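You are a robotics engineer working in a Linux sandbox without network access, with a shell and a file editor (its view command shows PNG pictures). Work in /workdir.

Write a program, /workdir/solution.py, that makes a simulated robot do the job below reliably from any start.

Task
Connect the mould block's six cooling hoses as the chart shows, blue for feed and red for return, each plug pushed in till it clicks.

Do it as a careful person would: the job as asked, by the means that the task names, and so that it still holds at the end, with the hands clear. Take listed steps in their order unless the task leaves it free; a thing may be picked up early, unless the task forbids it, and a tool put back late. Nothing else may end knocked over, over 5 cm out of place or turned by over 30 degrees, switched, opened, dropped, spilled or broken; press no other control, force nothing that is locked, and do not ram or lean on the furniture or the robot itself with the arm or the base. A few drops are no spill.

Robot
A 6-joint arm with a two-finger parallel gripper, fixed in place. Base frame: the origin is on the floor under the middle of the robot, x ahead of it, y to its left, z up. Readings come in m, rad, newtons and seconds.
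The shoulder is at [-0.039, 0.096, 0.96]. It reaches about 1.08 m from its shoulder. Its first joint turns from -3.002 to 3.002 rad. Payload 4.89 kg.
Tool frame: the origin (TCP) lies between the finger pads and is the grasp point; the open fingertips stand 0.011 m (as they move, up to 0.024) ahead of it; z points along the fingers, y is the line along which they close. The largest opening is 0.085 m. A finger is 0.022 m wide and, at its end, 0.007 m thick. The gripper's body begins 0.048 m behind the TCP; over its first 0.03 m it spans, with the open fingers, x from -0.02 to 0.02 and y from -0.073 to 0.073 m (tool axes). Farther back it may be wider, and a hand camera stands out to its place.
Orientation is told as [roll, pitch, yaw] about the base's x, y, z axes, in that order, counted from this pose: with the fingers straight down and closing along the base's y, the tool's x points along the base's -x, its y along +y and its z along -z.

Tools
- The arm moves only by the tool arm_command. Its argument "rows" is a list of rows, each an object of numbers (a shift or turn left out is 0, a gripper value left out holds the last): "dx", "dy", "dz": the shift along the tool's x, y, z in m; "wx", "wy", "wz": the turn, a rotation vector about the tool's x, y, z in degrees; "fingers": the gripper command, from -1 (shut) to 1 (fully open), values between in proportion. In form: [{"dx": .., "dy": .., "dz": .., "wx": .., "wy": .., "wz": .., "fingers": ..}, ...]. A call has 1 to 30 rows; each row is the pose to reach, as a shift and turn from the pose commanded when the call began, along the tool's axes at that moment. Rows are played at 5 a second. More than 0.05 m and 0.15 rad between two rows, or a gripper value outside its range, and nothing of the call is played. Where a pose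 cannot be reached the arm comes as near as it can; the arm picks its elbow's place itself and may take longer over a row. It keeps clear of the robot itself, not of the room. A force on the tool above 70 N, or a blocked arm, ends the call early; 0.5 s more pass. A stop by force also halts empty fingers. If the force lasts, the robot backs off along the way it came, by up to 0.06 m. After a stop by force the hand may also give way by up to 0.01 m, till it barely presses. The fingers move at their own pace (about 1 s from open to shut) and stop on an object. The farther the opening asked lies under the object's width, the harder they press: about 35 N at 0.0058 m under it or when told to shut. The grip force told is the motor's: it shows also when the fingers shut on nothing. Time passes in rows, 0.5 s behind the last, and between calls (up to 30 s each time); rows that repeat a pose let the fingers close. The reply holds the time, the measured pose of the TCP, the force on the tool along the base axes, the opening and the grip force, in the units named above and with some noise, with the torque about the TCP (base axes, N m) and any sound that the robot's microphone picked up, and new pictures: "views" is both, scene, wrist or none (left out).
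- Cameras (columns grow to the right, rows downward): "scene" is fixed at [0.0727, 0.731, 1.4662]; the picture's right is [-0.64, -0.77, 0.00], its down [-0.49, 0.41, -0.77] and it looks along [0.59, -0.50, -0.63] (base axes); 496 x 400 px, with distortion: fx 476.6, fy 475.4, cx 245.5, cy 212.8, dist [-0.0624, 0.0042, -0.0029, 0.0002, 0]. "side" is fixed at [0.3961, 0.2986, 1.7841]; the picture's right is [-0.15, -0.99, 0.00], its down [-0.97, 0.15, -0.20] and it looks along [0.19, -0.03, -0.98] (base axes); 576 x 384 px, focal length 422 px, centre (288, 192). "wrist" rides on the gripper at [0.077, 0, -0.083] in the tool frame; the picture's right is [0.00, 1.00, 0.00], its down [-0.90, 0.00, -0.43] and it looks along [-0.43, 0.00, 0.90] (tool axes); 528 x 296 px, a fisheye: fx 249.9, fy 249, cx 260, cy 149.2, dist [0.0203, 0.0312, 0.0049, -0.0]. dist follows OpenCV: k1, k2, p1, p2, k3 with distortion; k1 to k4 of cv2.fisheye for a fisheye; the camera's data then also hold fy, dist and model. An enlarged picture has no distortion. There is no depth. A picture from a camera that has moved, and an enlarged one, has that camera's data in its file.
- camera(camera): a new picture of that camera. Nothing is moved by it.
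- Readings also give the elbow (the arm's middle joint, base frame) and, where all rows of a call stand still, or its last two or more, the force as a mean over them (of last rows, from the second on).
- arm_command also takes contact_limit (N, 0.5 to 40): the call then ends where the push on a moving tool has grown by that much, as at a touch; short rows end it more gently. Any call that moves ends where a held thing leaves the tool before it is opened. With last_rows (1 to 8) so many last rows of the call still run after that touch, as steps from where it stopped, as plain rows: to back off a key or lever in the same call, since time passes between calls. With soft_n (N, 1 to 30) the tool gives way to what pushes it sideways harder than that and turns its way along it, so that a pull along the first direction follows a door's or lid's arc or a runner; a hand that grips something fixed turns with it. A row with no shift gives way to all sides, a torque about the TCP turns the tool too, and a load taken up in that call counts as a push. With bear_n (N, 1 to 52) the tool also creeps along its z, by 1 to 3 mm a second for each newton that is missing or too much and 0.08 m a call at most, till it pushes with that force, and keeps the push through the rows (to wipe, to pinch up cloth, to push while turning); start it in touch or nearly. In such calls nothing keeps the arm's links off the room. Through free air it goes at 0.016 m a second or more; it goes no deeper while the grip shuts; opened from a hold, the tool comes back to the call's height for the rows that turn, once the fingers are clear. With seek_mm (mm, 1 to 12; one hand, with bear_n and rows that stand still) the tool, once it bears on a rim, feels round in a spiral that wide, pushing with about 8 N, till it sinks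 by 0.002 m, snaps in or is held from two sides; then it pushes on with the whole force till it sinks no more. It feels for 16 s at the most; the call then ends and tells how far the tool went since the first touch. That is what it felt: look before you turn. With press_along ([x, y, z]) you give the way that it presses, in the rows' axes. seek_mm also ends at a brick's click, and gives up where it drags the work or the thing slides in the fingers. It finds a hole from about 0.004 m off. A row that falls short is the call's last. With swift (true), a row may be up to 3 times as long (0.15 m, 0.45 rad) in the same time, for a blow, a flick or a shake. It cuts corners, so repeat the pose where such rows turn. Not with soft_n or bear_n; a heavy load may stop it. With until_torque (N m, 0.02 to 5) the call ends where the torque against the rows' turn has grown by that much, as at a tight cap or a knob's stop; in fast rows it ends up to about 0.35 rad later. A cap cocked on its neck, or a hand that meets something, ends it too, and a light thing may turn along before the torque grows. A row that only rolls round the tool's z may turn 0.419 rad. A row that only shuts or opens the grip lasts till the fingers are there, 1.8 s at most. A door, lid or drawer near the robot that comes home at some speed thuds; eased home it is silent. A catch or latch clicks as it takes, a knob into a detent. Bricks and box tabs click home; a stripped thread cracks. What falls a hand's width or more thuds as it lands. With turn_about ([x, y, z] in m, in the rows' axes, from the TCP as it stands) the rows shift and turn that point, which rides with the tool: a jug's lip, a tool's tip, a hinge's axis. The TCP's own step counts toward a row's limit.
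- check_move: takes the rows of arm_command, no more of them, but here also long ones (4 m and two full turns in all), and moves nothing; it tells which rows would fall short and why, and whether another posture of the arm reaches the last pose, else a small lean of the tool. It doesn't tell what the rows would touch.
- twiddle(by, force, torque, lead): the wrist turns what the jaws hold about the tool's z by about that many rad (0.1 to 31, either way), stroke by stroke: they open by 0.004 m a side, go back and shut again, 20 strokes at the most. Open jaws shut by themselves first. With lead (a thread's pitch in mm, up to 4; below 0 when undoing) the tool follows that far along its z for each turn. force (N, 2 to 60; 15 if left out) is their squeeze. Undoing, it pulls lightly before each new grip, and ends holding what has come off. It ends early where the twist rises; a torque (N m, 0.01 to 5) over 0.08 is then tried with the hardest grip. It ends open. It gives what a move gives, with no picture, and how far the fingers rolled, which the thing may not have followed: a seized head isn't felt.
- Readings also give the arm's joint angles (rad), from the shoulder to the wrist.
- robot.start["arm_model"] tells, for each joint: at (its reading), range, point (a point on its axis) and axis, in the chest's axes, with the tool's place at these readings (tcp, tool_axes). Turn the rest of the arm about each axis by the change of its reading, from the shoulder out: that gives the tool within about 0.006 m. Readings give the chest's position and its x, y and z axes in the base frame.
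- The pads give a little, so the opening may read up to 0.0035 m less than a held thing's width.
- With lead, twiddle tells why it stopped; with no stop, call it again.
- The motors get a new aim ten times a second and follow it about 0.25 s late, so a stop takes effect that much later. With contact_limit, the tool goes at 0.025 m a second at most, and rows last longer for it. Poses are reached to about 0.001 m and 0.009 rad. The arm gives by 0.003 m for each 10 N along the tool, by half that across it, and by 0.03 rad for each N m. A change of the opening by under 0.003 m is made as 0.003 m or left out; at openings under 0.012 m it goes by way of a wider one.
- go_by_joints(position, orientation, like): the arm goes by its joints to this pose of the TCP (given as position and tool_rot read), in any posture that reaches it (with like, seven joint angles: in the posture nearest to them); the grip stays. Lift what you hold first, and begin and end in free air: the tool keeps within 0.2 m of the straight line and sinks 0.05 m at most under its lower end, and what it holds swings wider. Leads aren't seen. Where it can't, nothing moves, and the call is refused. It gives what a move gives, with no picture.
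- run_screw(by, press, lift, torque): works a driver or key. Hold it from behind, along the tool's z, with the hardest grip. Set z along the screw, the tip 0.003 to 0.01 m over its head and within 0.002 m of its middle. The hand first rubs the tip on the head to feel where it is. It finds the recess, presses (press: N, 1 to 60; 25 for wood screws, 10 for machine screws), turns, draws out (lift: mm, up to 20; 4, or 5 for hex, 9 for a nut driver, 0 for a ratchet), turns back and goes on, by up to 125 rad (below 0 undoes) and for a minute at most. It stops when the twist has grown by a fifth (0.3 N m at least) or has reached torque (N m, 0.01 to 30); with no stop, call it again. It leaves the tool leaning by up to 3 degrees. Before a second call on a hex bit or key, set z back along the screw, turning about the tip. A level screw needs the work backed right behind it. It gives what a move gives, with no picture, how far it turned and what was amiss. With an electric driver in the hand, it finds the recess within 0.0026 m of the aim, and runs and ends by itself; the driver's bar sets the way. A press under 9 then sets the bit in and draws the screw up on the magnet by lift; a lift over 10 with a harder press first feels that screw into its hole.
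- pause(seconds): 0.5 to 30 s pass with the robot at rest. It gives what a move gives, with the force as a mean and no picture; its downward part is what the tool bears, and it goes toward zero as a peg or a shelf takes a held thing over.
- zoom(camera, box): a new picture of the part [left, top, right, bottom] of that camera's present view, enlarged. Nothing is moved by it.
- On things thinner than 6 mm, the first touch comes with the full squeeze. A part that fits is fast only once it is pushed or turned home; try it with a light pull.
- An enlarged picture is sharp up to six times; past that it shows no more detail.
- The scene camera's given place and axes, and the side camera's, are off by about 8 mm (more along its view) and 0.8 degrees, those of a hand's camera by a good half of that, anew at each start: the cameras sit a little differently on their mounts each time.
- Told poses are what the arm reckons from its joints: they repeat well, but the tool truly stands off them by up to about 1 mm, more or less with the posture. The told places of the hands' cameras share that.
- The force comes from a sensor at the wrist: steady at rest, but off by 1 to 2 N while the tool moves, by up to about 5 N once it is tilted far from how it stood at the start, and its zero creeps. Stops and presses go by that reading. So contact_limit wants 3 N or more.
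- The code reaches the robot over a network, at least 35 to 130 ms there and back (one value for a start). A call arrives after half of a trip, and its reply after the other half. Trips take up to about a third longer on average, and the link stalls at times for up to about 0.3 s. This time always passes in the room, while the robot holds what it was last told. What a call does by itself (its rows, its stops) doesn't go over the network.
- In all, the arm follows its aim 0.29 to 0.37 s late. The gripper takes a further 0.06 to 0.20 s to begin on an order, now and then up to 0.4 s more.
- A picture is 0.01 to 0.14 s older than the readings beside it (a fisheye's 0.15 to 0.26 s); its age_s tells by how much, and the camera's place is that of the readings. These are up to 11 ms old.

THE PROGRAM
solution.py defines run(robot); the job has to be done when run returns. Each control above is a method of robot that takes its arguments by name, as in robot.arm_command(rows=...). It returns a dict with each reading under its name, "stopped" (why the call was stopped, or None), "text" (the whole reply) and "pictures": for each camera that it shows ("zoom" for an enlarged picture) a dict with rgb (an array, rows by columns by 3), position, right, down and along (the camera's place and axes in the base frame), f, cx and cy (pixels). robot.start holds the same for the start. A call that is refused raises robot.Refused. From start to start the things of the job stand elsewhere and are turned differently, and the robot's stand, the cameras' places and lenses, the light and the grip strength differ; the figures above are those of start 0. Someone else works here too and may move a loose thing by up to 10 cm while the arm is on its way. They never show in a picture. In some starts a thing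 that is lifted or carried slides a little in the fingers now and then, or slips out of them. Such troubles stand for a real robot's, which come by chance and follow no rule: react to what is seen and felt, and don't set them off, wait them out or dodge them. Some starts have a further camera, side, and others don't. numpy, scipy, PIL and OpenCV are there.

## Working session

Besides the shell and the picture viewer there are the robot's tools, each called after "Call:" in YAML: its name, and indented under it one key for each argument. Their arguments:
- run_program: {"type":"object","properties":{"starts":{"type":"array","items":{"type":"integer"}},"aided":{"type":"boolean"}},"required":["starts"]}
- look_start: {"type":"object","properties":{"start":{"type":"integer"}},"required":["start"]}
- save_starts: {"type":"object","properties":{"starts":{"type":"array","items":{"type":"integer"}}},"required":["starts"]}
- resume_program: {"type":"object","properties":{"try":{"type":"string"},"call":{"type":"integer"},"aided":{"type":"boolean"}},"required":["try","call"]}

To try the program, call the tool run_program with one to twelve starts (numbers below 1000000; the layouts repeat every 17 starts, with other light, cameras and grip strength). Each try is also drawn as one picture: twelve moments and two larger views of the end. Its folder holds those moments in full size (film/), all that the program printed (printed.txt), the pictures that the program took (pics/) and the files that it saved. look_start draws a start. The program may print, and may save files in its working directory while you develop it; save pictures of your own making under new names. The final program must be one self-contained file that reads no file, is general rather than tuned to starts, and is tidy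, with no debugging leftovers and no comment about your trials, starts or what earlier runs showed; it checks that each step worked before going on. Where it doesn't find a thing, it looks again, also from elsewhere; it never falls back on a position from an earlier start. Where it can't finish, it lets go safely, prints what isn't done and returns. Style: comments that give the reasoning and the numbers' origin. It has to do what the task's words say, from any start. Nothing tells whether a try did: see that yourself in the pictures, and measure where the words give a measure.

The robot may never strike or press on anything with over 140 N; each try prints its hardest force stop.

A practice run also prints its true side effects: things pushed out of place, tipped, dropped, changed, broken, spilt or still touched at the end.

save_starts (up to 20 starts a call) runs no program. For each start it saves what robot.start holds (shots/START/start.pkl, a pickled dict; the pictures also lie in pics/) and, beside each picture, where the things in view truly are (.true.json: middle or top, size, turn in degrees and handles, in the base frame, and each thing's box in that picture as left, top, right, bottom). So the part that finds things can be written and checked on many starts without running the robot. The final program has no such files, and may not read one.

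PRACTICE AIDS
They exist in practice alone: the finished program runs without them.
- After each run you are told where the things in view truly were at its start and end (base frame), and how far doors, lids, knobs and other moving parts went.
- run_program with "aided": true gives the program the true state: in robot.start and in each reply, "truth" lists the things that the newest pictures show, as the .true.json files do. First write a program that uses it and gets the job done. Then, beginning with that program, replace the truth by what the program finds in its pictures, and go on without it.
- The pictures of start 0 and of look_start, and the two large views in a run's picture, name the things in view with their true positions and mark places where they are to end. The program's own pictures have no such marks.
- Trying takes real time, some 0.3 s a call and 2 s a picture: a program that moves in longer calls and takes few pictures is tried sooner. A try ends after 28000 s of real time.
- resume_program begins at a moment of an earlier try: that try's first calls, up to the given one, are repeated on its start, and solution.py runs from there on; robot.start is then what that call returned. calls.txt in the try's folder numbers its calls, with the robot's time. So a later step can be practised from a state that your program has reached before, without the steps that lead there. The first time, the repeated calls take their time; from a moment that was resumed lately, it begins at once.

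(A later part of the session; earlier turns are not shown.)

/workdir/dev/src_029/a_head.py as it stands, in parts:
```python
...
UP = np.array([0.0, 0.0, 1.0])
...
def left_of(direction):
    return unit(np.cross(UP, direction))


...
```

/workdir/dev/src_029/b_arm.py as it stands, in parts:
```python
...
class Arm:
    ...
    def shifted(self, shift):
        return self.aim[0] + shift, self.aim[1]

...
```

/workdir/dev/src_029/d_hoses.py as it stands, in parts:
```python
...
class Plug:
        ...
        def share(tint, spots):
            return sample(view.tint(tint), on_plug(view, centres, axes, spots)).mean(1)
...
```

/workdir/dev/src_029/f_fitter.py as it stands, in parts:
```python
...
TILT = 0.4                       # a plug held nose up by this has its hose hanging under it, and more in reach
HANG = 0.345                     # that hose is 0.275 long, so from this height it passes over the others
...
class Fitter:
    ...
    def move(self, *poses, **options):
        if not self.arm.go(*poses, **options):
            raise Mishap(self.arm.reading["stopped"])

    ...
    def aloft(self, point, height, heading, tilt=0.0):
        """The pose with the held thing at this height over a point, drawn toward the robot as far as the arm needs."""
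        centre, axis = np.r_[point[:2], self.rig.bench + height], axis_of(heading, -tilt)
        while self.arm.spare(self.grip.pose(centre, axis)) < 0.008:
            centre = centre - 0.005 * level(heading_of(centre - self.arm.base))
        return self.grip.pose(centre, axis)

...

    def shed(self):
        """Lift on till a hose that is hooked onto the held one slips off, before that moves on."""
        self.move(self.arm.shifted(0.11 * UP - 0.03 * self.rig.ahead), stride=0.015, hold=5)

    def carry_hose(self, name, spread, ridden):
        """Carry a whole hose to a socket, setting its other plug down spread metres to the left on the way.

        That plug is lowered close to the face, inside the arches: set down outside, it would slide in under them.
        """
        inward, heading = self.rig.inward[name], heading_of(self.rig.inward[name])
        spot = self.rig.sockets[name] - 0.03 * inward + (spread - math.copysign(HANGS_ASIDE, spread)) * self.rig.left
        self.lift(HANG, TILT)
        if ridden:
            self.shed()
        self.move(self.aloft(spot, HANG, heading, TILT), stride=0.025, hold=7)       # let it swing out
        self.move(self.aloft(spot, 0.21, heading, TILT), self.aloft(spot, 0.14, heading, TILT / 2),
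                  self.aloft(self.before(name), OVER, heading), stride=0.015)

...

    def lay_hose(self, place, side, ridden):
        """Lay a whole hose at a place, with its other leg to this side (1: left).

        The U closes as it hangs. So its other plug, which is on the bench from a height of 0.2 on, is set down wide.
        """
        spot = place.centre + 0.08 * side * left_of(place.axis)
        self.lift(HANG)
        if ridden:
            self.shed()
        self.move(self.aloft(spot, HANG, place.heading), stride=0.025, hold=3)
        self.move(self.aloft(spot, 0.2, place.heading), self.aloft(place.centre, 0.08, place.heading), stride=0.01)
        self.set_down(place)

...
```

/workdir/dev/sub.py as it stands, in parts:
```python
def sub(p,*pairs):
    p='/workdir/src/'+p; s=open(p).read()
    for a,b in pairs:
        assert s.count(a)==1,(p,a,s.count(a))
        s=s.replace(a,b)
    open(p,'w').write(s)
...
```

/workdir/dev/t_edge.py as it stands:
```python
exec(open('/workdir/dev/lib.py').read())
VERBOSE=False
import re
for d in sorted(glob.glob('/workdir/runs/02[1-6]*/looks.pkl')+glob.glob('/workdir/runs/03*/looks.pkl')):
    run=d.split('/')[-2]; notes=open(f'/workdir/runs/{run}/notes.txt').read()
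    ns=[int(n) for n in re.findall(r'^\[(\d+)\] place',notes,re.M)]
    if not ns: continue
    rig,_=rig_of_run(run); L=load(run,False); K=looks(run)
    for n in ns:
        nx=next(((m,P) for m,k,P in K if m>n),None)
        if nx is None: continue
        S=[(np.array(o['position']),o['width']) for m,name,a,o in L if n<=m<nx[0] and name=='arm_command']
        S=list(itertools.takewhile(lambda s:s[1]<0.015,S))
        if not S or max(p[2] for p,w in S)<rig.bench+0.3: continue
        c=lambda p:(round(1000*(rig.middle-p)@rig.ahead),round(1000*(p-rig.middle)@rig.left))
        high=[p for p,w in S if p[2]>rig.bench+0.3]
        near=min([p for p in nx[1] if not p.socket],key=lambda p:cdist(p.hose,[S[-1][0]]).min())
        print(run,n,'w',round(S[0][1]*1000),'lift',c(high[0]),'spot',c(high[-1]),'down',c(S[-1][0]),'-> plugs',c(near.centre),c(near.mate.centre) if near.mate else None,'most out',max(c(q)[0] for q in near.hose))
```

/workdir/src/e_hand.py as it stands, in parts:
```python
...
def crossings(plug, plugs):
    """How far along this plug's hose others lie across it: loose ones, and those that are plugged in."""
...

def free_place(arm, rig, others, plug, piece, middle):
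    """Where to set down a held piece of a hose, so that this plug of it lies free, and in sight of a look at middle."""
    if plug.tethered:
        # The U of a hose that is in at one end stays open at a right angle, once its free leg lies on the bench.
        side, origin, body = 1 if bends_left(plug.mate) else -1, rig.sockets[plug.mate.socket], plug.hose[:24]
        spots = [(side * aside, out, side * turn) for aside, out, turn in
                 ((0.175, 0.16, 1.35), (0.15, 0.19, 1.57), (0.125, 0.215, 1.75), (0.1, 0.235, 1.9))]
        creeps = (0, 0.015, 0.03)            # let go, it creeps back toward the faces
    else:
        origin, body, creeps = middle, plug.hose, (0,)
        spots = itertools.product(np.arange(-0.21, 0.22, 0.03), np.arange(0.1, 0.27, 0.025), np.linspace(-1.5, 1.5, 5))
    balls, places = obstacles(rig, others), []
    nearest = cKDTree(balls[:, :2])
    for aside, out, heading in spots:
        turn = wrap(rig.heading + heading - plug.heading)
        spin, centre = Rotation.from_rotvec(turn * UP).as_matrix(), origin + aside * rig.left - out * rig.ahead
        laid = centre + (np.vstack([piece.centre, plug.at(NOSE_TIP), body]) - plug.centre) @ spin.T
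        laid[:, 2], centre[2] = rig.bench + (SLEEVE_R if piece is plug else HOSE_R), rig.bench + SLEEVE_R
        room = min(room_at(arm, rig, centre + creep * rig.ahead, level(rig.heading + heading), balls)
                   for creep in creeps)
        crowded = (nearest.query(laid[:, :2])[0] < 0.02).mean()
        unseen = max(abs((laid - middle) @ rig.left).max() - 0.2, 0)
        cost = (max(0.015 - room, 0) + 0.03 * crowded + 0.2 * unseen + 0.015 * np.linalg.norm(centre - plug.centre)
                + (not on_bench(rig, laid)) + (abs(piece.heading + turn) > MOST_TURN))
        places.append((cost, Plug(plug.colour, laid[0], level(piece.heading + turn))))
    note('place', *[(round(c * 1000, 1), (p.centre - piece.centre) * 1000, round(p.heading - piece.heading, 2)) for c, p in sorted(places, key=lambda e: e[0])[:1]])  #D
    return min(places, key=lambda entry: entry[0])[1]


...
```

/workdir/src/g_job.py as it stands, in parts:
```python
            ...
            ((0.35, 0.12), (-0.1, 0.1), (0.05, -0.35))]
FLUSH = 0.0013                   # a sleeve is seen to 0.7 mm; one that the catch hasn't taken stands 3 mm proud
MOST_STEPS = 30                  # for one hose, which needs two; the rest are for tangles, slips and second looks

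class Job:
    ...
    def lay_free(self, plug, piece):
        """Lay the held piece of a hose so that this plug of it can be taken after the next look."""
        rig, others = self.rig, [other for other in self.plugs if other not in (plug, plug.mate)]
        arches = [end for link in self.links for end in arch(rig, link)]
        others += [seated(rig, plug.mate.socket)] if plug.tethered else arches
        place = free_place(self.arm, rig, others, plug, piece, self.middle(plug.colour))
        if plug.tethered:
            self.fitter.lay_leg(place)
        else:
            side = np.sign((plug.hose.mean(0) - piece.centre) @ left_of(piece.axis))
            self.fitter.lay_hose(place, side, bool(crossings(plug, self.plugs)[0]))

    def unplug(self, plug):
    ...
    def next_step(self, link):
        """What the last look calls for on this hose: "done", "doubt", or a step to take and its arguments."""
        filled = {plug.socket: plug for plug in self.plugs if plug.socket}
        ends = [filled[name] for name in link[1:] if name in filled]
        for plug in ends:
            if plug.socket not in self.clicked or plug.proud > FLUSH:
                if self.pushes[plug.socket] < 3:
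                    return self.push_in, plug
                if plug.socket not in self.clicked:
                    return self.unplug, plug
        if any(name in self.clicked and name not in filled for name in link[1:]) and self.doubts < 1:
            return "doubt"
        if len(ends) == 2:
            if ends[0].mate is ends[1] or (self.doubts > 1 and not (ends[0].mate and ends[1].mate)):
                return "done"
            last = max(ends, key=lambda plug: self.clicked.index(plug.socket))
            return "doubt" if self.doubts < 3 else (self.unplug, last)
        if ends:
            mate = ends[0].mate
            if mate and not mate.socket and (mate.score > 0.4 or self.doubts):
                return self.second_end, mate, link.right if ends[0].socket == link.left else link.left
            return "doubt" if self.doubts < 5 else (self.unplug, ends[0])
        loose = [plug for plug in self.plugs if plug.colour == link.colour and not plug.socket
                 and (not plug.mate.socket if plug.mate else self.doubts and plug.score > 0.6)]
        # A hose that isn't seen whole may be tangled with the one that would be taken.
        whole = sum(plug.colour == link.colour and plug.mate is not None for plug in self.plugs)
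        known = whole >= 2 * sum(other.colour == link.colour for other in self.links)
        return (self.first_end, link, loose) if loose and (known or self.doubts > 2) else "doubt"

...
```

View /workdir/view/g.png

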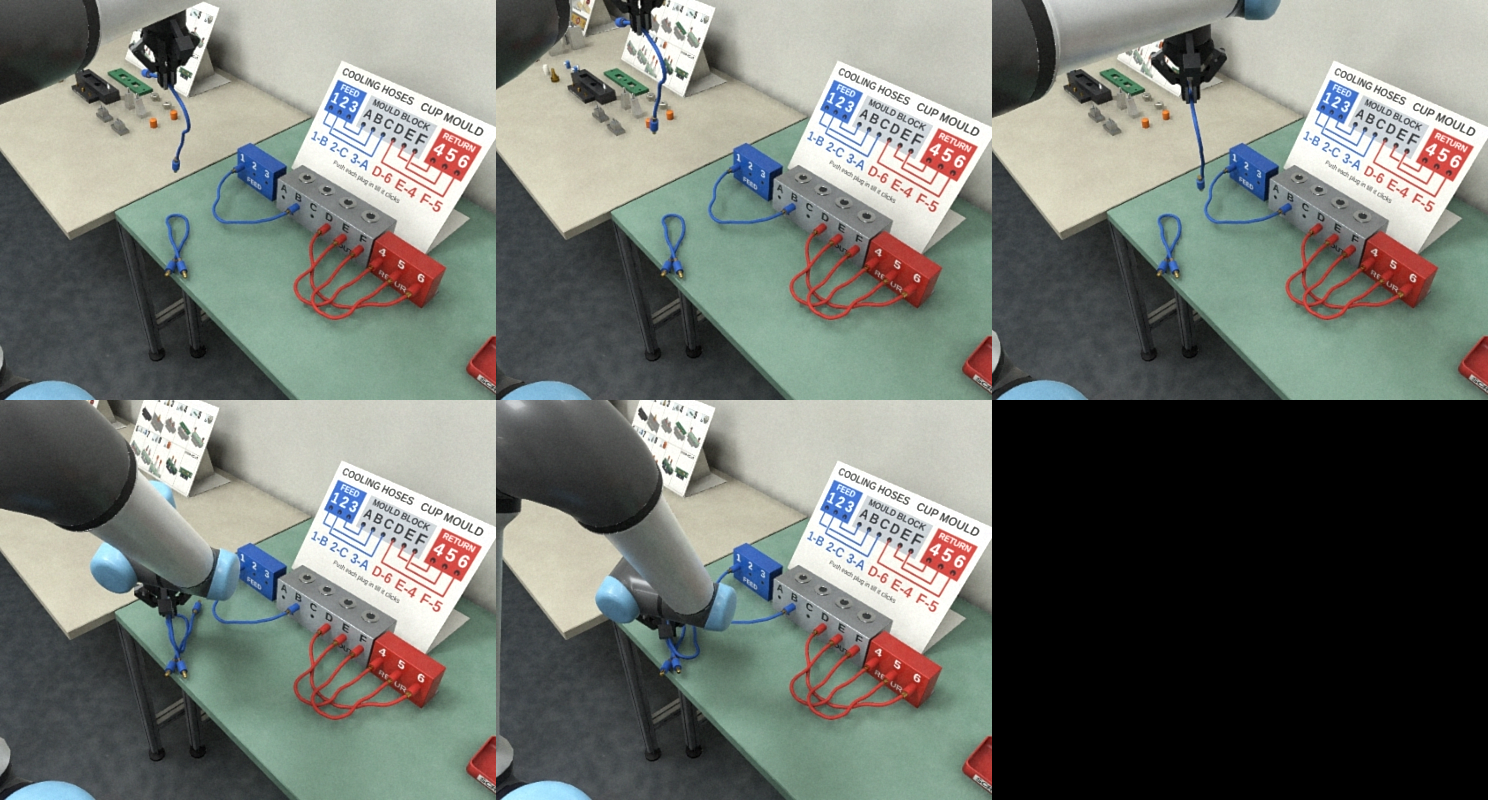

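```bash
cd /workdir && python3 - <<'E'
exec(open('dev/sub.py').read())
sub('e_hand.py',
('''def free_place(arm, rig, others, plug, piece, middle):
''','''def set_wide(plug, piece):
    """How far to the left of a held piece the hose's other plug is set down: the U closes as it hangs."""
    return math.copysign(0.08, (plug.hose.mean(0) - piece.centre) @ left_of(piece.axis))


def free_place(arm, rig, others, plug, piece, middle):
'''),
('''        origin, body, creeps = middle, plug.hose, (0,)
''','''        origin, creeps = middle, (0,)
        # The hanging plug has to come down on the bench too, and it swings by 20 mm.
        body = np.vstack([plug.hose, piece.centre + 1.25 * set_wide(plug, piece) * left_of(piece.axis)])
'''))
sub('g_job.py',
('''            side = np.sign((plug.hose.mean(0) - piece.centre) @ left_of(piece.axis))
            self.fitter.lay_hose(place, side, bool(crossings(plug, self.plugs)[0]))
''','''            self.fitter.lay_hose(place, set_wide(plug, piece), bool(crossings(plug, self.plugs)[0]))
'''),
('''FLUSH = 0.0013                   # a sleeve is seen to 0.7 mm; one that the catch hasn't taken stands 3 mm proud
''','''FLUSH = 0.0015                   # a sleeve is seen to 0.7 mm; one that the catch hasn't taken stands 3 mm proud
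'''),
('''        for plug in ends:
            if plug.socket not in self.clicked or plug.proud > FLUSH:
''','''        # The faces are placed to about 1 mm, which shows as a gap that all sleeves share.
        shared = np.median([0.0, 0.0] + [plug.proud for plug in filled.values()])
        for plug in ends:
            if plug.socket not in self.clicked or plug.proud > shared + FLUSH:
'''))
sub('f_fitter.py',
('''    def shed(self):
        """Lift on till a hose that is hooked onto the held one slips off, before that moves on."""
        self.move(self.arm.shifted(0.11 * UP - 0.03 * self.rig.ahead), stride=0.015, hold=5)
''','''    def shed(self, tilt=0.0):
        """Lift on till a hose that is hooked onto the held one slips off, far enough from the bench's front edge."""
        held, rig = self.grip.plug(self.arm.aim), self.rig
        spot = held.centre + max((rig.middle - held.centre) @ rig.ahead - 0.17, 0) * rig.ahead
        self.move(*(self.aloft(spot, height, held.heading, tilt) for height in (HANG, HANG + 0.11)),
                  stride=0.015, hold=5)
'''),
('''        if ridden:
            self.shed()
        self.move(self.aloft(spot, HANG, heading, TILT)''','''        if ridden:
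            self.shed(TILT)
        self.move(self.aloft(spot, HANG, heading, TILT)'''),
('''    def lay_hose(self, place, side, ridden):
        """Lay a whole hose at a place, with its other leg to this side (1: left).

        The U closes as it hangs. So its other plug, which is on the bench from a height of 0.2 on, is set down wide.
        """
        spot = place.centre + 0.08 * side * left_of(place.axis)
''','''    def lay_hose(self, place, wide, ridden):
        """Lay a whole hose at a place. Its other plug, on the bench from a height of 0.2 on, is set so far to the left."""
        spot = place.centre + wide * left_of(place.axis)
'''))
E
python3 dev/build.py --final && python3 dev/lint.py; sed -n '/^def free_place/,/^# ---/p' src/e_hand.py; sed -n 168,190p src/d_hoses.py
```

```text
1678 lines
unused top ['run']
unused methods []
unused attrs set()
undefined ['stride']
leftovers []
1 long 123
def free_place(arm, rig, others, plug, piece, middle):
    """Where to set down a held piece of a hose, so that this plug of it lies free, and in sight of a look at middle."""
    if plug.tethered:
        # The U of a hose that is in at one end stays open at a right angle, once its free leg lies on the bench.
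        side, origin, body = 1 if bends_left(plug.mate) else -1, rig.sockets[plug.mate.socket], plug.hose[:24]
        spots = [(side * aside, out, side * turn) for aside, out, turn in
                 ((0.175, 0.16, 1.35), (0.15, 0.19, 1.57), (0.125, 0.215, 1.75), (0.1, 0.235, 1.9))]
        creeps = (0, 0.015, 0.03)            # let go, it creeps back toward the faces
    else:
        origin, creeps = middle, (0,)
        # The hanging plug has to come down on the bench too, and it swings by 20 mm.
        body = np.vstack([plug.hose, piece.centre + 1.25 * set_wide(plug, piece) * left_of(piece.axis)])
        spots = itertools.product(np.arange(-0.21, 0.22, 0.03), np.arange(0.1, 0.27, 0.025), np.linspace(-1.5, 1.5, 5))
    balls, places = obstacles(rig, others), []
    nearest = cKDTree(balls[:, :2])
    for aside, out, heading in spots:
        turn = wrap(rig.heading + heading - plug.heading)
        spin, centre = Rotation.from_rotvec(turn * UP).as_matrix(), origin + aside * rig.left - out * rig.ahead
        laid = centre + (np.vstack([piece.centre, plug.at(NOSE_TIP), body]) - plug.centre) @ spin.T
        laid[:, 2], centre[2] = rig.bench + (SLEEVE_R if piece is plug else HOSE_R), rig.bench + SLEEVE_R
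        room = min(room_at(arm, rig, centre + creep * rig.ahead, level(rig.heading + heading), balls)
                   for creep in creeps)
        crowded = (nearest.query(laid[:, :2])[0] < 0.02).mean()
        unseen = max(abs((laid - middle) @ rig.left).max() - 0.2, 0)
        cost = (max(0.015 - room, 0) + 0.03 * crowded + 0.2 * unseen + 0.015 * np.linalg.norm(centre - plug.centre)
                + (not on_bench(rig, laid)) + (abs(piece.heading + turn) > MOST_TURN))
        places.append((cost, Plug(plug.colour, laid[0], level(piece.heading + turn))))
    note('place', *[(round(c * 1000, 1), (p.centre - piece.centre) * 1000, round(p.heading - piece.heading, 2)) for c, p in sorted(places, key=lambda e: e[0])[:1]])  #D
    return min(places, key=lambda entry: entry[0])[1]


# ---------------------------------------------------------------- a plug in the fingers

    def score(x):
        return (0.3 * colour_match(views, colour, *poses(x), nose=0)
                + edge_match(views, *poses(x), shape=SEATED_OUTLINE) - 0.5 * (x[:, 1:] ** 2).sum(1))

    views = [view for view in views if view.shows(view.project(rig.sockets[name] - 0.02 * rig.inward[name]), 10)]
    if len(views) < 2:
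        return None
    tries = np.array([(proud, 0, dip) for proud in np.arange(0, 0.014, 0.002) for dip in (0, -0.1)])
    matches = {colour: colour_match(views, colour, *poses(tries), nose=0) for colour in ("blue", "red")}
    colour = max(matches, key=lambda c: matches[c].max())
    if matches[colour].max() < 0.35:
        return None
    x = climb(score, tries[matches[colour].argmax()], [0.002, 0.04, 0.04])
    centres, axes = poses(x[None])
    plug = Plug(colour, centres[0], axes[0], colour_match(views, colour, centres, axes, nose=0)[0])
    plug.socket, plug.proud = name, x[0]
    return plug if plug.score > 0.5 else None        # one that is there matches by 0.7 and more


def find_plugs(rig, views):
    """Every plug in the pictures: those in sockets, then those that lie free."""
    plugs = [plug for plug in (plug_in(rig, views, name) for name in rig.sockets) if plug]
```

```bash
cd /workdir && python3 - <<'E'
exec(open('dev/sub.py').read())
sub('f_fitter.py',
('''"""Lay a whole hose at a place. Its other plug, on the bench from a height of 0.2 on, is set so far to the left."""''',
 '''"""Lay a whole hose at a place. Its other plug, on the bench from a height of 0.2 on, is set down wide."""'''))
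E
python3 dev/build.py --final && python3 dev/lint.py && python3 dev/build.py
```

```text
1678 lines
unused top ['run']
unused methods []
unused attrs set()
undefined ['stride']
leftovers []
0 long 0
1740 lines
```

Call:
run_program:
  starts: [234,251,268,285,228,224,237,227,235,223]

```text
start 234: the program ran to its end; ended at 941 s after 424 calls; force stops 0; side effects: none; picture: runs/033_start234/film.png
truly, at the start (base frame, m): blue hose middle [0.473, 0.462, 0.745]; blue hose plug middle [0.571, 0.504, 0.748], turned 100.0 degrees; blue hose plug middle [0.579, 0.455, 0.748], turned 100.0 degrees; blue hose middle [0.464, 0.33, 0.748]; blue hose plug middle [0.559, 0.379, 0.749], turned 104.0 degrees; blue hose plug middle [0.57, 0.334, 0.748], turned 106.0 degrees; blue hose middle [0.489, 0.317, 0.754]; blue hose plug middle [0.519, 0.218, 0.749], turned -156.0 degrees; blue hose plug middle [0.495, 0.218, 0.75], turned 171.0 degrees; red hose middle [0.534, 0.154, 0.745]; red hose plug middle [0.635, 0.185, 0.748], turned 94.0 degrees; red hose plug middle [0.638, 0.135, 0.748], turned 94.0 degrees; red hose middle [0.472, 0.068, 0.745]; red hose plug middle [0.577, 0.079, 0.748], turned 83.0 degrees; red hose plug middle [0.571, 0.029, 0.748], turned 82.0 degrees; red hose middle [0.479, -0.023, 0.745]
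truly, at the end (base frame, m): blue hose middle [0.603, 0.364, 0.777]; blue hose plug middle [0.697, 0.464, 0.788], turned 92.0 degrees; blue hose plug middle [0.691, 0.264, 0.788], turned 89.0 degrees; blue hose middle [0.59, 0.345, 0.788]; blue hose plug middle [0.69, 0.308, 0.788], turned -89.0 degrees; blue hose plug middle [0.697, 0.375, 0.788], turned -90.0 degrees; blue hose middle [0.603, 0.319, 0.784]; blue hose plug middle [0.692, 0.219, 0.788], turned -90.0 degrees; blue hose plug middle [0.697, 0.419, 0.788], turned -88.0 degrees; red hose middle [0.594, 0.035, 0.781]; red hose plug middle [0.696, 0.083, 0.788], turned 92.0 degrees; red hose plug middle [0.697, -0.01, 0.788], turned 90.0 degrees; red hose middle [0.609, 0.057, 0.775]; red hose plug middle [0.693, 0.172, 0.788], turned 94.0 degrees; red hose plug middle [0.697, -0.054, 0.788], turned 88.0 degrees; red hose middle [0.594, 0.079, 0.778]
All six hoses are connected as the chart shows.

start 251: the program ran to its end; ended at 938 s after 417 calls; force stops 0; side effects: none; picture: runs/033_start251/film.png
truly, at the start (base frame, m): blue hose middle [0.473, 0.462, 0.745]; blue hose plug middle [0.571, 0.504, 0.748], turned 100.0 degrees; blue hose plug middle [0.579, 0.455, 0.748], turned 100.0 degrees; blue hose middle [0.464, 0.33, 0.748]; blue hose plug middle [0.559, 0.379, 0.749], turned 104.0 degrees; blue hose plug middle [0.57, 0.334, 0.748], turned 106.0 degrees; blue hose middle [0.489, 0.317, 0.754]; blue hose plug middle [0.519, 0.218, 0.749], turned -156.0 degrees; blue hose plug middle [0.495, 0.218, 0.75], turned 171.0 degrees; red hose middle [0.534, 0.154, 0.745]; red hose plug middle [0.635, 0.185, 0.748], turned 94.0 degrees; red hose plug middle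 [0.638, 0.135, 0.748], turned 94.0 degrees; red hose middle [0.472, 0.068, 0.745]; red hose plug middle [0.577, 0.079, 0.748], turned 83.0 degrees; red hose plug middle [0.571, 0.029, 0.748], turned 82.0 degrees; red hose middle [0.479, -0.023, 0.745]
truly, at the end (base frame, m): blue hose middle [0.603, 0.364, 0.777]; blue hose plug middle [0.697, 0.464, 0.788], turned 92.0 degrees; blue hose plug middle [0.691, 0.264, 0.788], turned 89.0 degrees; blue hose middle [0.59, 0.344, 0.787]; blue hose plug middle [0.69, 0.308, 0.788], turned -88.0 degrees; blue hose plug middle [0.697, 0.375, 0.788], turned -90.0 degrees; blue hose middle [0.603, 0.32, 0.784]; blue hose plug middle [0.692, 0.219, 0.788], turned -91.0 degrees; blue hose plug middle [0.697, 0.419, 0.788], turned -88.0 degrees; red hose middle [0.594, 0.035, 0.781]; red hose plug middle [0.696, 0.083, 0.788], turned 92.0 degrees; red hose plug middle [0.697, -0.01, 0.788], turned 90.0 degrees; red hose middle [0.609, 0.057, 0.775]; red hose plug middle [0.693, 0.172, 0.788], turned 94.0 degrees; red hose plug middle [0.697, -0.054, 0.788], turned 88.0 degrees; red hose middle [0.594, 0.079, 0.778]
All six hoses are connected as the chart shows.

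start 268: the program ran to its end; ended at 1084 s after 461 calls; force stops 0; side effects: none; picture: runs/033_start268/film.png
truly, at the start (base frame, m): blue hose middle [0.473, 0.462, 0.745]; blue hose plug middle [0.57, 0.505, 0.748], turned 100.0 degrees; blue hose plug middle [0.579, 0.455, 0.748], turned 100.0 degrees; blue hose middle [0.464, 0.33, 0.748]; blue hose plug middle [0.558, 0.379, 0.749], turned 104.0 degrees; blue hose plug middle [0.57, 0.334, 0.748], turned 106.0 degrees; blue hose middle [0.489, 0.317, 0.754]; blue hose plug middle [0.519, 0.218, 0.749], turned -156.0 degrees; blue hose plug middle [0.495, 0.218, 0.75], turned 171.0 degrees; red hose middle [0.534, 0.154, 0.745]; red hose plug middle [0.635, 0.186, 0.748], turned 94.0 degrees; red hose plug middle [0.638, 0.136, 0.748], turned 94.0 degrees; red hose middle [0.472, 0.068, 0.745]; red hose plug middle [0.577, 0.079, 0.748], turned 83.0 degrees; red hose plug middle [0.571, 0.029, 0.748], turned 82.0 degrees; red hose middle [0.479, -0.023, 0.745]
truly, at the end (base frame, m): blue hose middle [0.603, 0.365, 0.777]; blue hose plug middle [0.697, 0.465, 0.788], turned 91.0 degrees; blue hose plug middle [0.691, 0.264, 0.788], turned 90.0 degrees; blue hose middle [0.59, 0.345, 0.789]; blue hose plug middle [0.689, 0.308, 0.788], turned -89.0 degrees; blue hose plug middle [0.697, 0.375, 0.788], turned -90.0 degrees; blue hose middle [0.603, 0.32, 0.783]; blue hose plug middle [0.692, 0.219, 0.788], turned -90.0 degrees; blue hose plug middle [0.697, 0.419, 0.788], turned -88.0 degrees; red hose middle [0.594, 0.035, 0.781]; red hose plug middle [0.696, 0.083, 0.788], turned 92.0 degrees; red hose plug middle [0.697, -0.01, 0.788], turned 90.0 degrees; red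 hose middle [0.609, 0.058, 0.775]; red hose plug middle [0.693, 0.173, 0.788], turned 94.0 degrees; red hose plug middle [0.697, -0.054, 0.788], turned 88.0 degrees; red hose middle [0.594, 0.079, 0.778]
All six hoses are connected as the chart shows.

start 285: the program ran to its end; ended at 960 s after 447 calls; force stops 0; side effects: none; picture: runs/033_start285/film.png
truly, at the start (base frame, m): blue hose middle [0.473, 0.462, 0.745]; blue hose plug middle [0.571, 0.504, 0.748], turned 100.0 degrees; blue hose plug middle [0.579, 0.455, 0.748], turned 100.0 degrees; blue hose middle [0.464, 0.33, 0.748]; blue hose plug middle [0.559, 0.379, 0.749], turned 104.0 degrees; blue hose plug middle [0.57, 0.334, 0.748], turned 106.0 degrees; blue hose middle [0.489, 0.317, 0.754]; blue hose plug middle [0.519, 0.218, 0.749], turned -156.0 degrees; blue hose plug middle [0.495, 0.218, 0.75], turned 171.0 degrees; red hose middle [0.534, 0.154, 0.745]; red hose plug middle [0.635, 0.185, 0.748], turned 94.0 degrees; red hose plug middle [0.638, 0.135, 0.748], turned 94.0 degrees; red hose middle [0.472, 0.068, 0.745]; red hose plug middle [0.577, 0.079, 0.748], turned 83.0 degrees; red hose plug middle [0.571, 0.029, 0.748], turned 82.0 degrees; red hose middle [0.479, -0.023, 0.745]
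truly, at the end (base frame, m): blue hose middle [0.603, 0.365, 0.776]; blue hose plug middle [0.697, 0.464, 0.788], turned 91.0 degrees; blue hose plug middle [0.691, 0.264, 0.788], turned 89.0 degrees; blue hose middle [0.59, 0.344, 0.789]; blue hose plug middle [0.69, 0.308, 0.788], turned -88.0 degrees; blue hose plug middle [0.697, 0.375, 0.788], turned -90.0 degrees; blue hose middle [0.602, 0.32, 0.785]; blue hose plug middle [0.692, 0.219, 0.788], turned -91.0 degrees; blue hose plug middle [0.697, 0.419, 0.788], turned -88.0 degrees; red hose middle [0.594, 0.035, 0.781]; red hose plug middle [0.696, 0.083, 0.788], turned 92.0 degrees; red hose plug middle [0.697, -0.01, 0.788], turned 90.0 degrees; red hose middle [0.609, 0.057, 0.776]; red hose plug middle [0.693, 0.172, 0.788], turned 94.0 degrees; red hose plug middle [0.697, -0.054, 0.788], turned 88.0 degrees; red hose middle [0.594, 0.079, 0.778]
All six hoses are connected as the chart shows.

start 228: the program ran to its end; ended at 1025 s after 436 calls; force stops 0; side effects: none; picture: runs/033_start228/film.png
truly, at the start (base frame, m): blue hose middle [0.608, 0.625, 0.745]; blue hose plug middle [0.714, 0.628, 0.748], turned 78.0 degrees; blue hose plug middle [0.704, 0.579, 0.748], turned 78.0 degrees; blue hose middle [0.656, 0.464, 0.745]; blue hose plug middle [0.746, 0.521, 0.748], turned 108.0 degrees; blue hose plug middle [0.763, 0.474, 0.748], turned 109.0 degrees; blue hose middle [0.673, 0.466, 0.752]; blue hose plug middle [0.736, 0.384, 0.749], turned 26.0 degrees; blue hose plug middle [0.717, 0.372, 0.749], turned 37.0 degrees; red hose middle [0.618, 0.274, 0.745]; red hose plug middle [0.71, 0.329, 0.748], turned 107.0 degrees; red hose plug middle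 [0.725, 0.281, 0.748], turned 108.0 degrees; red hose middle [0.653, 0.188, 0.745]; red hose plug middle [0.752, 0.228, 0.748], turned 98.0 degrees; red hose plug middle [0.759, 0.178, 0.748], turned 99.0 degrees; red hose middle [0.591, 0.102, 0.745]
truly, at the end (base frame, m): blue hose middle [0.704, 0.52, 0.776]; blue hose plug middle [0.797, 0.615, 0.788], turned 92.0 degrees; blue hose plug middle [0.797, 0.424, 0.788], turned 88.0 degrees; blue hose middle [0.704, 0.474, 0.778]; blue hose plug middle [0.797, 0.57, 0.788], turned 92.0 degrees; blue hose plug middle [0.797, 0.379, 0.788], turned 88.0 degrees; blue hose middle [0.693, 0.497, 0.787]; blue hose plug middle [0.797, 0.468, 0.788], turned -90.0 degrees; blue hose plug middle [0.797, 0.525, 0.788], turned -90.0 degrees; red hose middle [0.694, 0.191, 0.786]; red hose plug middle [0.797, 0.14, 0.788], turned -90.0 degrees; red hose plug middle [0.797, 0.242, 0.788], turned -89.0 degrees; red hose middle [0.713, 0.213, 0.776]; red hose plug middle [0.796, 0.332, 0.788], turned 93.0 degrees; red hose plug middle [0.797, 0.096, 0.788], turned 88.0 degrees; red hose middle [0.695, 0.237, 0.78]
All six hoses are connected as the chart shows.

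start 224: the program ran to its end; ended at 944 s after 415 calls; force stops 0; side effects: none; picture: runs/033_start224/film.png
truly, at the start (base frame, m): blue hose middle [0.696, 0.544, 0.745]; blue hose plug middle [0.802, 0.533, 0.748], turned 70.0 degrees; blue hose plug middle [0.786, 0.486, 0.748], turned 70.0 degrees; blue hose middle [0.706, 0.423, 0.745]; blue hose plug middle [0.807, 0.391, 0.748], turned 59.0 degrees; blue hose plug middle [0.782, 0.348, 0.748], turned 59.0 degrees; blue hose middle [0.704, 0.32, 0.745]; blue hose plug middle [0.807, 0.292, 0.748], turned 61.0 degrees; blue hose plug middle [0.783, 0.248, 0.748], turned 61.0 degrees; red hose middle [0.623, 0.123, 0.745]; red hose plug middle [0.713, 0.182, 0.748], turned 111.0 degrees; red hose plug middle [0.726, 0.138, 0.748], turned 112.0 degrees; red hose middle [0.642, -0.018, 0.756]; red hose plug middle [0.694, 0.067, 0.75], turned -20.0 degrees; red hose plug middle [0.717, 0.047, 0.749], turned -55.0 degrees; red hose middle [0.707, -0.005, 0.745]
truly, at the end (base frame, m): blue hose middle [0.755, 0.321, 0.778]; blue hose plug middle [0.847, 0.419, 0.788], turned 92.0 degrees; blue hose plug middle [0.848, 0.227, 0.788], turned 92.0 degrees; blue hose middle [0.754, 0.366, 0.774]; blue hose plug middle [0.847, 0.464, 0.788], turned 92.0 degrees; blue hose plug middle [0.845, 0.272, 0.788], turned 92.0 degrees; blue hose middle [0.741, 0.347, 0.782]; blue hose plug middle [0.847, 0.375, 0.788], turned 89.0 degrees; blue hose plug middle [0.842, 0.316, 0.788], turned 94.0 degrees; red hose middle [0.764, 0.062, 0.777]; red hose plug middle [0.851, 0.181, 0.788], turned 97.0 degrees; red hose plug middle [0.847, -0.054, 0.788], turned 88.0 degrees; red hose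 middle [0.749, 0.086, 0.78]; red hose plug middle [0.847, 0.035, 0.788], turned -91.0 degrees; red hose plug middle [0.854, 0.136, 0.788], turned -86.0 degrees; red hose middle [0.751, 0.032, 0.786]
All six hoses are connected as the chart shows.

start 237: the program ran to its end; ended at 935 s after 422 calls; force stops 0; side effects: none; picture: runs/033_start237/film.png
truly, at the start (base frame, m): blue hose middle [0.571, 0.667, 0.745]; blue hose plug middle [0.678, 0.662, 0.748], turned 74.0 degrees; blue hose plug middle [0.664, 0.614, 0.748], turned 74.0 degrees; blue hose middle [0.557, 0.477, 0.745]; blue hose plug middle [0.647, 0.533, 0.748], turned 108.0 degrees; blue hose plug middle [0.663, 0.486, 0.748], turned 109.0 degrees; blue hose middle [0.617, 0.404, 0.745]; blue hose plug middle [0.722, 0.42, 0.748], turned 85.0 degrees; blue hose plug middle [0.718, 0.37, 0.748], turned 85.0 degrees; red hose middle [0.554, 0.286, 0.745]; red hose plug middle [0.647, 0.335, 0.748], turned 104.0 degrees; red hose plug middle [0.662, 0.287, 0.748], turned 104.0 degrees; red hose middle [0.514, 0.204, 0.745]; red hose plug middle [0.616, 0.223, 0.748], turned 87.0 degrees; red hose plug middle [0.618, 0.192, 0.748], turned 97.0 degrees; red hose middle [0.594, 0.039, 0.745]
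truly, at the end (base frame, m): blue hose middle [0.651, 0.49, 0.781]; blue hose plug middle [0.747, 0.525, 0.788], turned 90.0 degrees; blue hose plug middle [0.76, 0.471, 0.788], turned 95.0 degrees; blue hose middle [0.663, 0.515, 0.775]; blue hose plug middle [0.747, 0.614, 0.788], turned 92.0 degrees; blue hose plug middle [0.764, 0.426, 0.788], turned 93.0 degrees; blue hose middle [0.665, 0.469, 0.777]; blue hose plug middle [0.747, 0.569, 0.788], turned 92.0 degrees; blue hose plug middle [0.768, 0.382, 0.788], turned 93.0 degrees; red hose middle [0.663, 0.201, 0.781]; red hose plug middle [0.78, 0.246, 0.788], turned 95.0 degrees; red hose plug middle [0.747, 0.14, 0.788], turned 90.0 degrees; red hose middle [0.661, 0.245, 0.777]; red hose plug middle [0.776, 0.291, 0.788], turned 95.0 degrees; red hose plug middle [0.747, 0.185, 0.788], turned 89.0 degrees; red hose middle [0.677, 0.217, 0.775]
All six hoses are connected as the chart shows.

start 227: the program ran to its end; ended at 868 s after 403 calls; force stops 0; side effects: none; picture: runs/033_start227/film.png
truly, at the start (base frame, m): blue hose middle [0.532, 0.628, 0.745]; blue hose plug middle [0.638, 0.624, 0.748], turned 74.0 degrees; blue hose plug middle [0.625, 0.575, 0.748], turned 74.0 degrees; blue hose middle [0.567, 0.462, 0.745]; blue hose plug middle [0.652, 0.525, 0.748], turned 113.0 degrees; blue hose plug middle [0.673, 0.476, 0.748], turned 111.0 degrees; blue hose middle [0.6, 0.398, 0.747]; blue hose plug middle [0.706, 0.402, 0.749], turned 79.0 degrees; blue hose plug middle [0.699, 0.36, 0.748], turned 83.0 degrees; red hose middle [0.543, 0.334, 0.745]; red hose plug middle [0.649, 0.33, 0.748], turned 74.0 degrees; red hose plug middle [0.635, 0.281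, 0.748], turned 74.0 degrees; red hose middle [0.593, 0.176, 0.753]; red hose plug middle [0.69, 0.213, 0.749], turned 97.0 degrees; red hose plug middle [0.698, 0.182, 0.748], turned 105.0 degrees; red hose middle [0.529, 0.131, 0.747]
truly, at the end (base frame, m): blue hose middle [0.655, 0.518, 0.776]; blue hose plug middle [0.747, 0.614, 0.788], turned 92.0 degrees; blue hose plug middle [0.747, 0.425, 0.788], turned 94.0 degrees; blue hose middle [0.641, 0.497, 0.784]; blue hose plug middle [0.747, 0.525, 0.788], turned 90.0 degrees; blue hose plug middle [0.743, 0.469, 0.788], turned 96.0 degrees; blue hose middle [0.656, 0.472, 0.778]; blue hose plug middle [0.747, 0.57, 0.788], turned 91.0 degrees; blue hose plug middle [0.751, 0.381, 0.788], turned 93.0 degrees; red hose middle [0.668, 0.214, 0.775]; red hose plug middle [0.756, 0.334, 0.788], turned 98.0 degrees; red hose plug middle [0.747, 0.096, 0.788], turned 88.0 degrees; red hose middle [0.654, 0.195, 0.781]; red hose plug middle [0.765, 0.245, 0.788], turned 96.0 degrees; red hose plug middle [0.747, 0.14, 0.788], turned 90.0 degrees; red hose middle [0.652, 0.239, 0.778]
All six hoses are connected as the chart shows.

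start 235: the program ran to its end; ended at 850 s after 380 calls; force stops 0; side effects: none; picture: runs/033_start235/film.png
truly, at the start (base frame, m): blue hose middle [0.617, 0.58, 0.745]; blue hose plug middle [0.724, 0.582, 0.748], turned 78.0 degrees; blue hose plug middle [0.713, 0.533, 0.748], turned 78.0 degrees; blue hose middle [0.558, 0.439, 0.745]; blue hose plug middle [0.663, 0.423, 0.748], turned 68.0 degrees; blue hose plug middle [0.645, 0.377, 0.748], turned 68.0 degrees; blue hose middle [0.615, 0.341, 0.745]; blue hose plug middle [0.722, 0.338, 0.748], turned 75.0 degrees; blue hose plug middle [0.709, 0.289, 0.748], turned 75.0 degrees; red hose middle [0.638, 0.211, 0.745]; red hose plug middle [0.741, 0.24, 0.748], turned 92.0 degrees; red hose plug middle [0.743, 0.189, 0.748], turned 92.0 degrees; red hose middle [0.65, 0.081, 0.745]; red hose plug middle [0.747, 0.125, 0.748], turned 101.0 degrees; red hose plug middle [0.757, 0.076, 0.748], turned 101.0 degrees; red hose middle [0.593, -0.02, 0.745]
truly, at the end (base frame, m): blue hose middle [0.698, 0.392, 0.781]; blue hose plug middle [0.797, 0.425, 0.788], turned 90.0 degrees; blue hose plug middle [0.805, 0.37, 0.788], turned 93.0 degrees; blue hose middle [0.71, 0.417, 0.775]; blue hose plug middle [0.797, 0.515, 0.788], turned 91.0 degrees; blue hose plug middle [0.807, 0.326, 0.788], turned 91.0 degrees; blue hose middle [0.711, 0.37, 0.778]; blue hose plug middle [0.797, 0.469, 0.788], turned 92.0 degrees; blue hose plug middle [0.81, 0.281, 0.788], turned 92.0 degrees; red hose middle [0.706, 0.098, 0.781]; red hose plug middle [0.818, 0.145, 0.788], turned 94.0 degrees; red hose plug middle [0.796, 0.04, 0.788], turned 90.0 degrees; red hose middle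 [0.722, 0.115, 0.775]; red hose plug middle [0.813, 0.235, 0.788], turned 96.0 degrees; red hose plug middle [0.797, -0.004, 0.788], turned 88.0 degrees; red hose middle [0.705, 0.142, 0.777]
All six hoses are connected as the chart shows.

start 223: the program ran to its end; ended at 829 s after 382 calls; force stops 0; side effects: none; picture: runs/033_start223/film.png
truly, at the start (base frame, m): blue hose middle [0.644, 0.447, 0.745]; blue hose plug middle [0.744, 0.483, 0.748], turned 96.0 degrees; blue hose plug middle [0.749, 0.433, 0.748], turned 96.0 degrees; blue hose middle [0.66, 0.35, 0.745]; blue hose plug middle [0.765, 0.369, 0.748], turned 87.0 degrees; blue hose plug middle [0.762, 0.319, 0.748], turned 87.0 degrees; blue hose middle [0.745, 0.246, 0.748]; blue hose plug middle [0.84, 0.287, 0.748], turned 101.0 degrees; blue hose plug middle [0.85, 0.255, 0.748], turned 106.0 degrees; red hose middle [0.773, 0.195, 0.748]; red hose plug middle [0.877, 0.173, 0.749], turned 65.0 degrees; red hose plug middle [0.855, 0.128, 0.748], turned 65.0 degrees; red hose middle [0.717, 0.081, 0.745]; red hose plug middle [0.823, 0.072, 0.748], turned 72.0 degrees; red hose plug middle [0.807, 0.025, 0.748], turned 72.0 degrees; red hose middle [0.646, -0.086, 0.745]
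truly, at the end (base frame, m): blue hose middle [0.804, 0.319, 0.779]; blue hose plug middle [0.897, 0.42, 0.788], turned 92.0 degrees; blue hose plug middle [0.895, 0.22, 0.788], turned 89.0 degrees; blue hose middle [0.805, 0.365, 0.776]; blue hose plug middle [0.897, 0.465, 0.788], turned 92.0 degrees; blue hose plug middle [0.895, 0.265, 0.788], turned 89.0 degrees; blue hose middle [0.792, 0.344, 0.783]; blue hose plug middle [0.897, 0.375, 0.788], turned 90.0 degrees; blue hose plug middle [0.894, 0.309, 0.788], turned 90.0 degrees; red hose middle [0.795, 0.037, 0.781]; red hose plug middle [0.897, 0.084, 0.788], turned 91.0 degrees; red hose plug middle [0.897, -0.01, 0.788], turned 90.0 degrees; red hose middle [0.811, 0.059, 0.775]; red hose plug middle [0.896, 0.173, 0.788], turned 94.0 degrees; red hose plug middle [0.897, -0.054, 0.788], turned 88.0 degrees; red hose middle [0.795, 0.082, 0.778]
All six hoses are connected as the chart shows.
```

```bash
cd /workdir; python3 dev/sum.py 033 | cut -c1-420; sed -i 's#glob.glob(./workdir/runs/02\[1-6\]\*/looks.pkl.)+##' dev/t_edge.py; python3 dev/t_edge.py | grep 033
```

```text
033_start223 D(-110) 6<-100,40> E(-80) 4<-82,34> 5(100) ASIDE@132 5(105) BLOCKED@171 F<101,46> 1(-80) B<-90,35> C(110) 2<133,62> BLOCKED@309 3(-60) BLOCKED@340 A<-53,31> BLOCKED@365 SEEK@367:5.4>10.0 |  hoses are connected as the chart shows.
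033_start224 D(-80) 6<-92,28> 4(70) BLOCKED@93 SEEK@95:6.2>10.8 E<62,29> 5(105) ASIDE@131 5(105) F<118,66> B(110) 1<98,53> 2(-75) C<-86,36> A(50) ASIDE@316 A(55) ASIDE@336 A(50) 3<42,30> |  hoses are connected as the chart shows.
033_start227 D(-80) 6<-94,24> BLOCKED@66 4(75) E<64,32> 5(105) ASIDE@133 5(105) F<107,46> BLOCKED@195 1(-80) B<-86,30> 2(-80) C<-80,33> A(50) ASIDE@322 A(50) 3<40,28> |  hoses are connected as the chart shows.
033_start228 6(80) D<93,33> E(-80) 4<-88,40> BLOCKED@120 5(110) ASIDE@131 5(105) ASIDE@151 5(110) BLOCKED@188 F<102,50> 1(-55) B<-76,28> 2(-75) ASIDE@283 2(-75) C<-88,37> 3(-55) ASIDE@357 3(-55) A<-62,28> |  hoses are connected as the chart shows.
033_start234 6(80) D<92,36> 4(65) E<74,32> 5(100) ASIDE@130 5(100) F<101,42> B(105) 1<96,38> 2(-80) ASIDE@263 C(110) 2<127,67> DOUBT@338 A(55) ASIDE@344 3(-55) A<-75,35> |  hoses are connected as the chart shows.
033_start235 6(80) BLOCKED@40 SEEK@42:6.0>10.6 D<92,34> 4(65) E<77,37> 5(105) ASIDE@131 5(105) BLOCKED@168 SEEK@170:6.1>10.1 F<108,51> BLOCKED@194 SEEK@196:5.9>11.0 1(-80) B<-90,32> C(110) 2<122,70> 3(-50) A<-56,27> BLOCKED@363 SEEK@365:5.0>9.7 |  hoses are connected as the chart shows.
033_start237 D(-85) 6<-97,29> 4(65) E<74,30> BLOCKED@121 5(105) ASIDE@131 5(105) ASIDE@151 5(110) ASIDE@171 5(105) F<118,68> 1(-80) B<-96,35> C(110) 2<116,64> BLOCKED@349 SEEK@351:3.3>13.1 3(-50) A<-58,27> |  hoses are connected as the chart shows.
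033_start251 6(80) D<92,36> 4(65) E<78,34> 5(100) ASIDE@131 5(105) BLOCKED@168 SEEK@170:5.8>9.7 F<102,44> B(105) 1<98,42> BLOCKED@254 2(-80) ASIDE@265 C(110) 2<126,65> 3(-55) ASIDE@339 3(-55) A<-66,35> |  hoses are connected as the chart shows.
033_start268 D(-100) 6<-97,36> BLOCKED@65 4(65) E<78,35> 5(100) ASIDE@130 5(100) ASIDE@150 5(100) F<95,38> 1(-80) B<-91,31> 2(-80) ASIDE@285 2(-80) C<-80,35> ASIDE@335 C<-85,212> A(50) ASIDE@380 3(-55) A<-73,35> BLOCKED@444 |  hoses are connected as the chart shows.
033_start285 6(80) D<92,35> 4(65) E<74,32> 5(100) ASIDE@130 5(100) F<103,44> 1(-80) B<-91,32> 2(-80) ASIDE@266 DOUBT@287 DOUBT@293 DOUBT@305 2(-80) C<-83,35> 3(-55) MISHAP@380[the fingers didn't shut on it] A(55) 3<51,24> |  hoses are connected as the chart shows.
033_start223 140 w 6 lift (196, 9) spot (175, -89) down (255, -85) -> plugs (253, -15) (199, -32) most out 275
033_start224 138 w 6 lift (232, -227) spot (218, -221) down (201, -297) -> plugs (124, -287) (130, -236) most out 291
033_start224 323 w 6 lift (294, 104) spot (186, 263) down (265, 268) -> plugs (247, 144) (271, 141) most out 270
033_start224 342 w 6 lift (267, 230) spot (183, 241) down (260, 229) -> plugs (250, 141) (214, 143) most out 263
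033_start227 140 w 6 lift (261, -198) spot (177, -216) down (178, -295) -> plugs (127, -245) (126, -296) most out 291
033_start227 329 w 6 lift (301, 68) spot (194, 261) down (275, 256) -> plugs (262, 141) (237, 148) most out 278
033_start228 138 w 6 lift (315, -59) spot (206, -247) down (281, -227) -> plugs (235, -118) (217, -131) most out 340
033_start228 157 w 6 lift (276, -213) spot (176, 4) down (257, -8) -> plugs (247, -111) (226, -115) most out 264
033_start228 290 w 6 lift (281, 73) spot (209, 206) down (288, 214) -> plugs (282, 73) (213, 83) most out 292
033_start228 363 w 6 lift (216, 60) spot (153, 16) down (232, 21) -> plugs (174, 109) (231, 111) most out 233
033_start234 137 w 6 lift (243, -16) spot (195, -120) down (276, -117) -> plugs (207, -58) (273, -45) most out 294
033_start234 269 w 6 lift (195, 144) spot (196, -42) down (261, 4) -> plugs (193, 102) (154, 73) most out 277
033_start234 352 w 6 lift (325, 118) spot (175, 246) down (255, 252) -> plugs (257, 146) (206, 149) most out 261
033_start235 138 w 6 lift (246, -21) spot (182, -88) down (261, -82) -> plugs (257, -20) (226, -24) most out 278
033_start237 138 w 6 lift (285, -37) spot (185, -81) down (263, -72) -> plugs (260, -21) (240, -22) most out 279
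033_start237 157 w 6 lift (264, -109) spot (176, -129) down (252, -103) -> plugs (140, -75) (221, -21) most out 286
033_start237 177 w 6 lift (242, -78) spot (263, -248) down (191, -217) -> plugs (166, -271) (217, -287) most out 272
033_start251 138 w 6 lift (225, -15) spot (235, -270) down (176, -214) -> plugs (137, -252) (169, -280) most out 278
033_start251 271 w 6 lift (196, 146) spot (199, -47) down (262, 2) -> plugs (186, 98) (145, 63) most out 278
033_start251 345 w 6 lift (247, 142) spot (155, 7) down (234, 6) -> plugs (243, 114) (170, 113) most out 241
033_start268 137 w 6 lift (221, -13) spot (230, -273) down (175, -217) -> plugs (138, -251) (153, -267) most out 282
033_start268 156 w 6 lift (195, -197) spot (263, -226) down (197, -180) -> plugs (152, -243) (206, -272) most out 281
033_start268 291 w 6 lift (195, 147) spot (257, -20) down (214, 49) -> plugs (114, -20) (145, -62) most out 275
033_start268 388 w 6 lift (304, 74) spot (177, 255) down (257, 258) -> plugs (253, 145) (216, 145) most out 264
033_start285 138 w 6 lift (230, -15) spot (237, -269) down (181, -210) -> plugs (176, -286) (137, -250) most out 283
033_start285 272 w 6 lift (197, 117) spot (251, 119) down (179, 89) -> plugs (264, 32) (212, 7) most out 255
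```

```bash
cd /workdir && grep -E "FIRST|ASIDE|SECOND|UNPLUG|MISHAP|DOUBT|option|place|LOOK|hold|descent|refit" runs/033_start285/notes.txt | awk -F'[][]' '$2>260 && $2<400' | cut -c1-210; python3 dev/plan.py 033_start285:266,287,317,345,370,371,372,385,386,387,388,389 033_start228:131,151,171 033_start268:285,306,335 c3 k0.65
```

```text
[266] LOOK b1B boo boo rD? rEF
[266]   option C [0.5663 0.3333 0.7488] cost 37.6 taking 15.0 landing 0.11 6.9 ridden 22.6 outlook 0.0
[266]   option 2 [0.5549 0.3788 0.7498] cost 38.1 taking 15.0 landing -0.08 14.6 ridden 23.1 outlook 0.0
[266]   option C [0.4947 0.2211 0.7506] cost 38.0 taking 15.0 landing 0.11 6.9 ridden 14.6 outlook 12.0
[266]   option 2 [0.5169 0.2206 0.7493] cost 33.2 taking 15.0 landing -0.08 14.6 ridden 9.9 outlook 12.0
[266] FIRST 2 [0.5169 0.2206 0.7493] -0.08
[266] ASIDE [0.5169 0.2206 0.7493] hose hold 8.5 0.094 [0.5047 0.3122 0.7637] -0.11 ([np.float64(0.215)], [])
[270] descent False -1.6 [0.4 0.2 1.5]
[272] place (np.float64(13.1), array([ 16.6799, -29.2771, -19.1883]), -0.33)
[287] LOOK b1B boo bo? rD? rE? rF?
[287] DOUBT Link(colour='blue', left='2', right='C')
[293] LOOK b1B boo bo? rDE
[293] DOUBT Link(colour='blue', left='2', right='C')
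[305] LOOK b1B boo bo? rD? rE?
[305] DOUBT Link(colour='blue', left='2', right='C')
[317] LOOK b1B boo bo? rD? rE4 rF5
[317]   option 2 [0.4899 0.2035 0.7504] cost 5.5 taking 0.0 landing -0.08 14.6 ridden 0.0 outlook 7.9
[317]   option C [0.5276 0.3484 0.7505] cost 20.0 taking 15.0 landing 0.11 6.6 ridden 0.0 outlook 0.0
[317]   option C [0.4377 0.2285 0.7503] cost 13.7 taking 8.2 landing 0.11 6.6 ridden 0.0 outlook 7.9
[317] FIRST 2 [0.4899 0.2035 0.7504] -0.08
[320] refit [ 0.0792  0.0234 -0.1154] -0.003 -0.01 1.0
[320] hold 0.0 4.4 0.0288 [-0.0038  0.0003  0.0192] 0.26 roll 0.0
[322] descent True -2.1 [ 0.  -0.4  1.2]
[346] LOOK b1B b2o boo rDE rF?
[346] SECOND C lies [-0.0353 -0.0829 -0.0389] -0.37 0.05 0.82
[349] refit [0.0585 0.0319 0.3661] -0.002 0.04 1.0
[349] hold 0.0 9.4 0.0288 [-0.0039  0.0002  0.0192] 0.26 roll 0.0
[351] descent False -3.2 [-0.7  0.6  0.9]
[372] LOOK b1B b2C boo rD? rE? rF?
[372]   option A [0.5289 0.3471 0.7503] cost 12.5 taking 4.6 landing 0.055 0.5 ridden 0.0 outlook 0.0
[372]   option 3 [0.5535 0.3257 0.7513] cost 10.5 taking 6.7 landing -0.055 2.2 ridden 0.0 outlook 0.0
[372] FIRST 3 [0.5535 0.3257 0.7513] -0.055
[375] refit [-0.0371  0.1671 -0.0527] 0.002 -0.14 1.0
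[375] hold 7.4 0.2 0.0238 [-0.0102  0.0016  0.0245] 0.26 roll 0.09
[377] descent True 2.8 [ 0.3 -1.4  3.3]
[378] descent True 1.3 [-0.4 -1.7  3.8]
[380] MISHAP the fingers didn't shut on it
[388] LOOK b1B b2C boo rD? rE? rF?
[388]   option A [0.5283 0.3498 0.7505] cost 11.9 taking 5.1 landing 0.055 0.7 ridden 0.0 outlook 0.0
[388]   option 3 [0.5597 0.329  0.7533] cost 28.8 taking 15.0 landing -0.055 2.2 ridden 0.0 outlook 0.0
[388] FIRST A [0.5283 0.3498 0.7505] 0.055
[391] refit [-0.3188  0.1201 -0.3534] 0.011 0.01 1.0
[391] hold 5.0 2.3 0.0238 [-0.0108 -0.0005  0.0242] 0.26 roll -0.18
[393] descent True -2.4 [-0.6  0.2  1.5]
```

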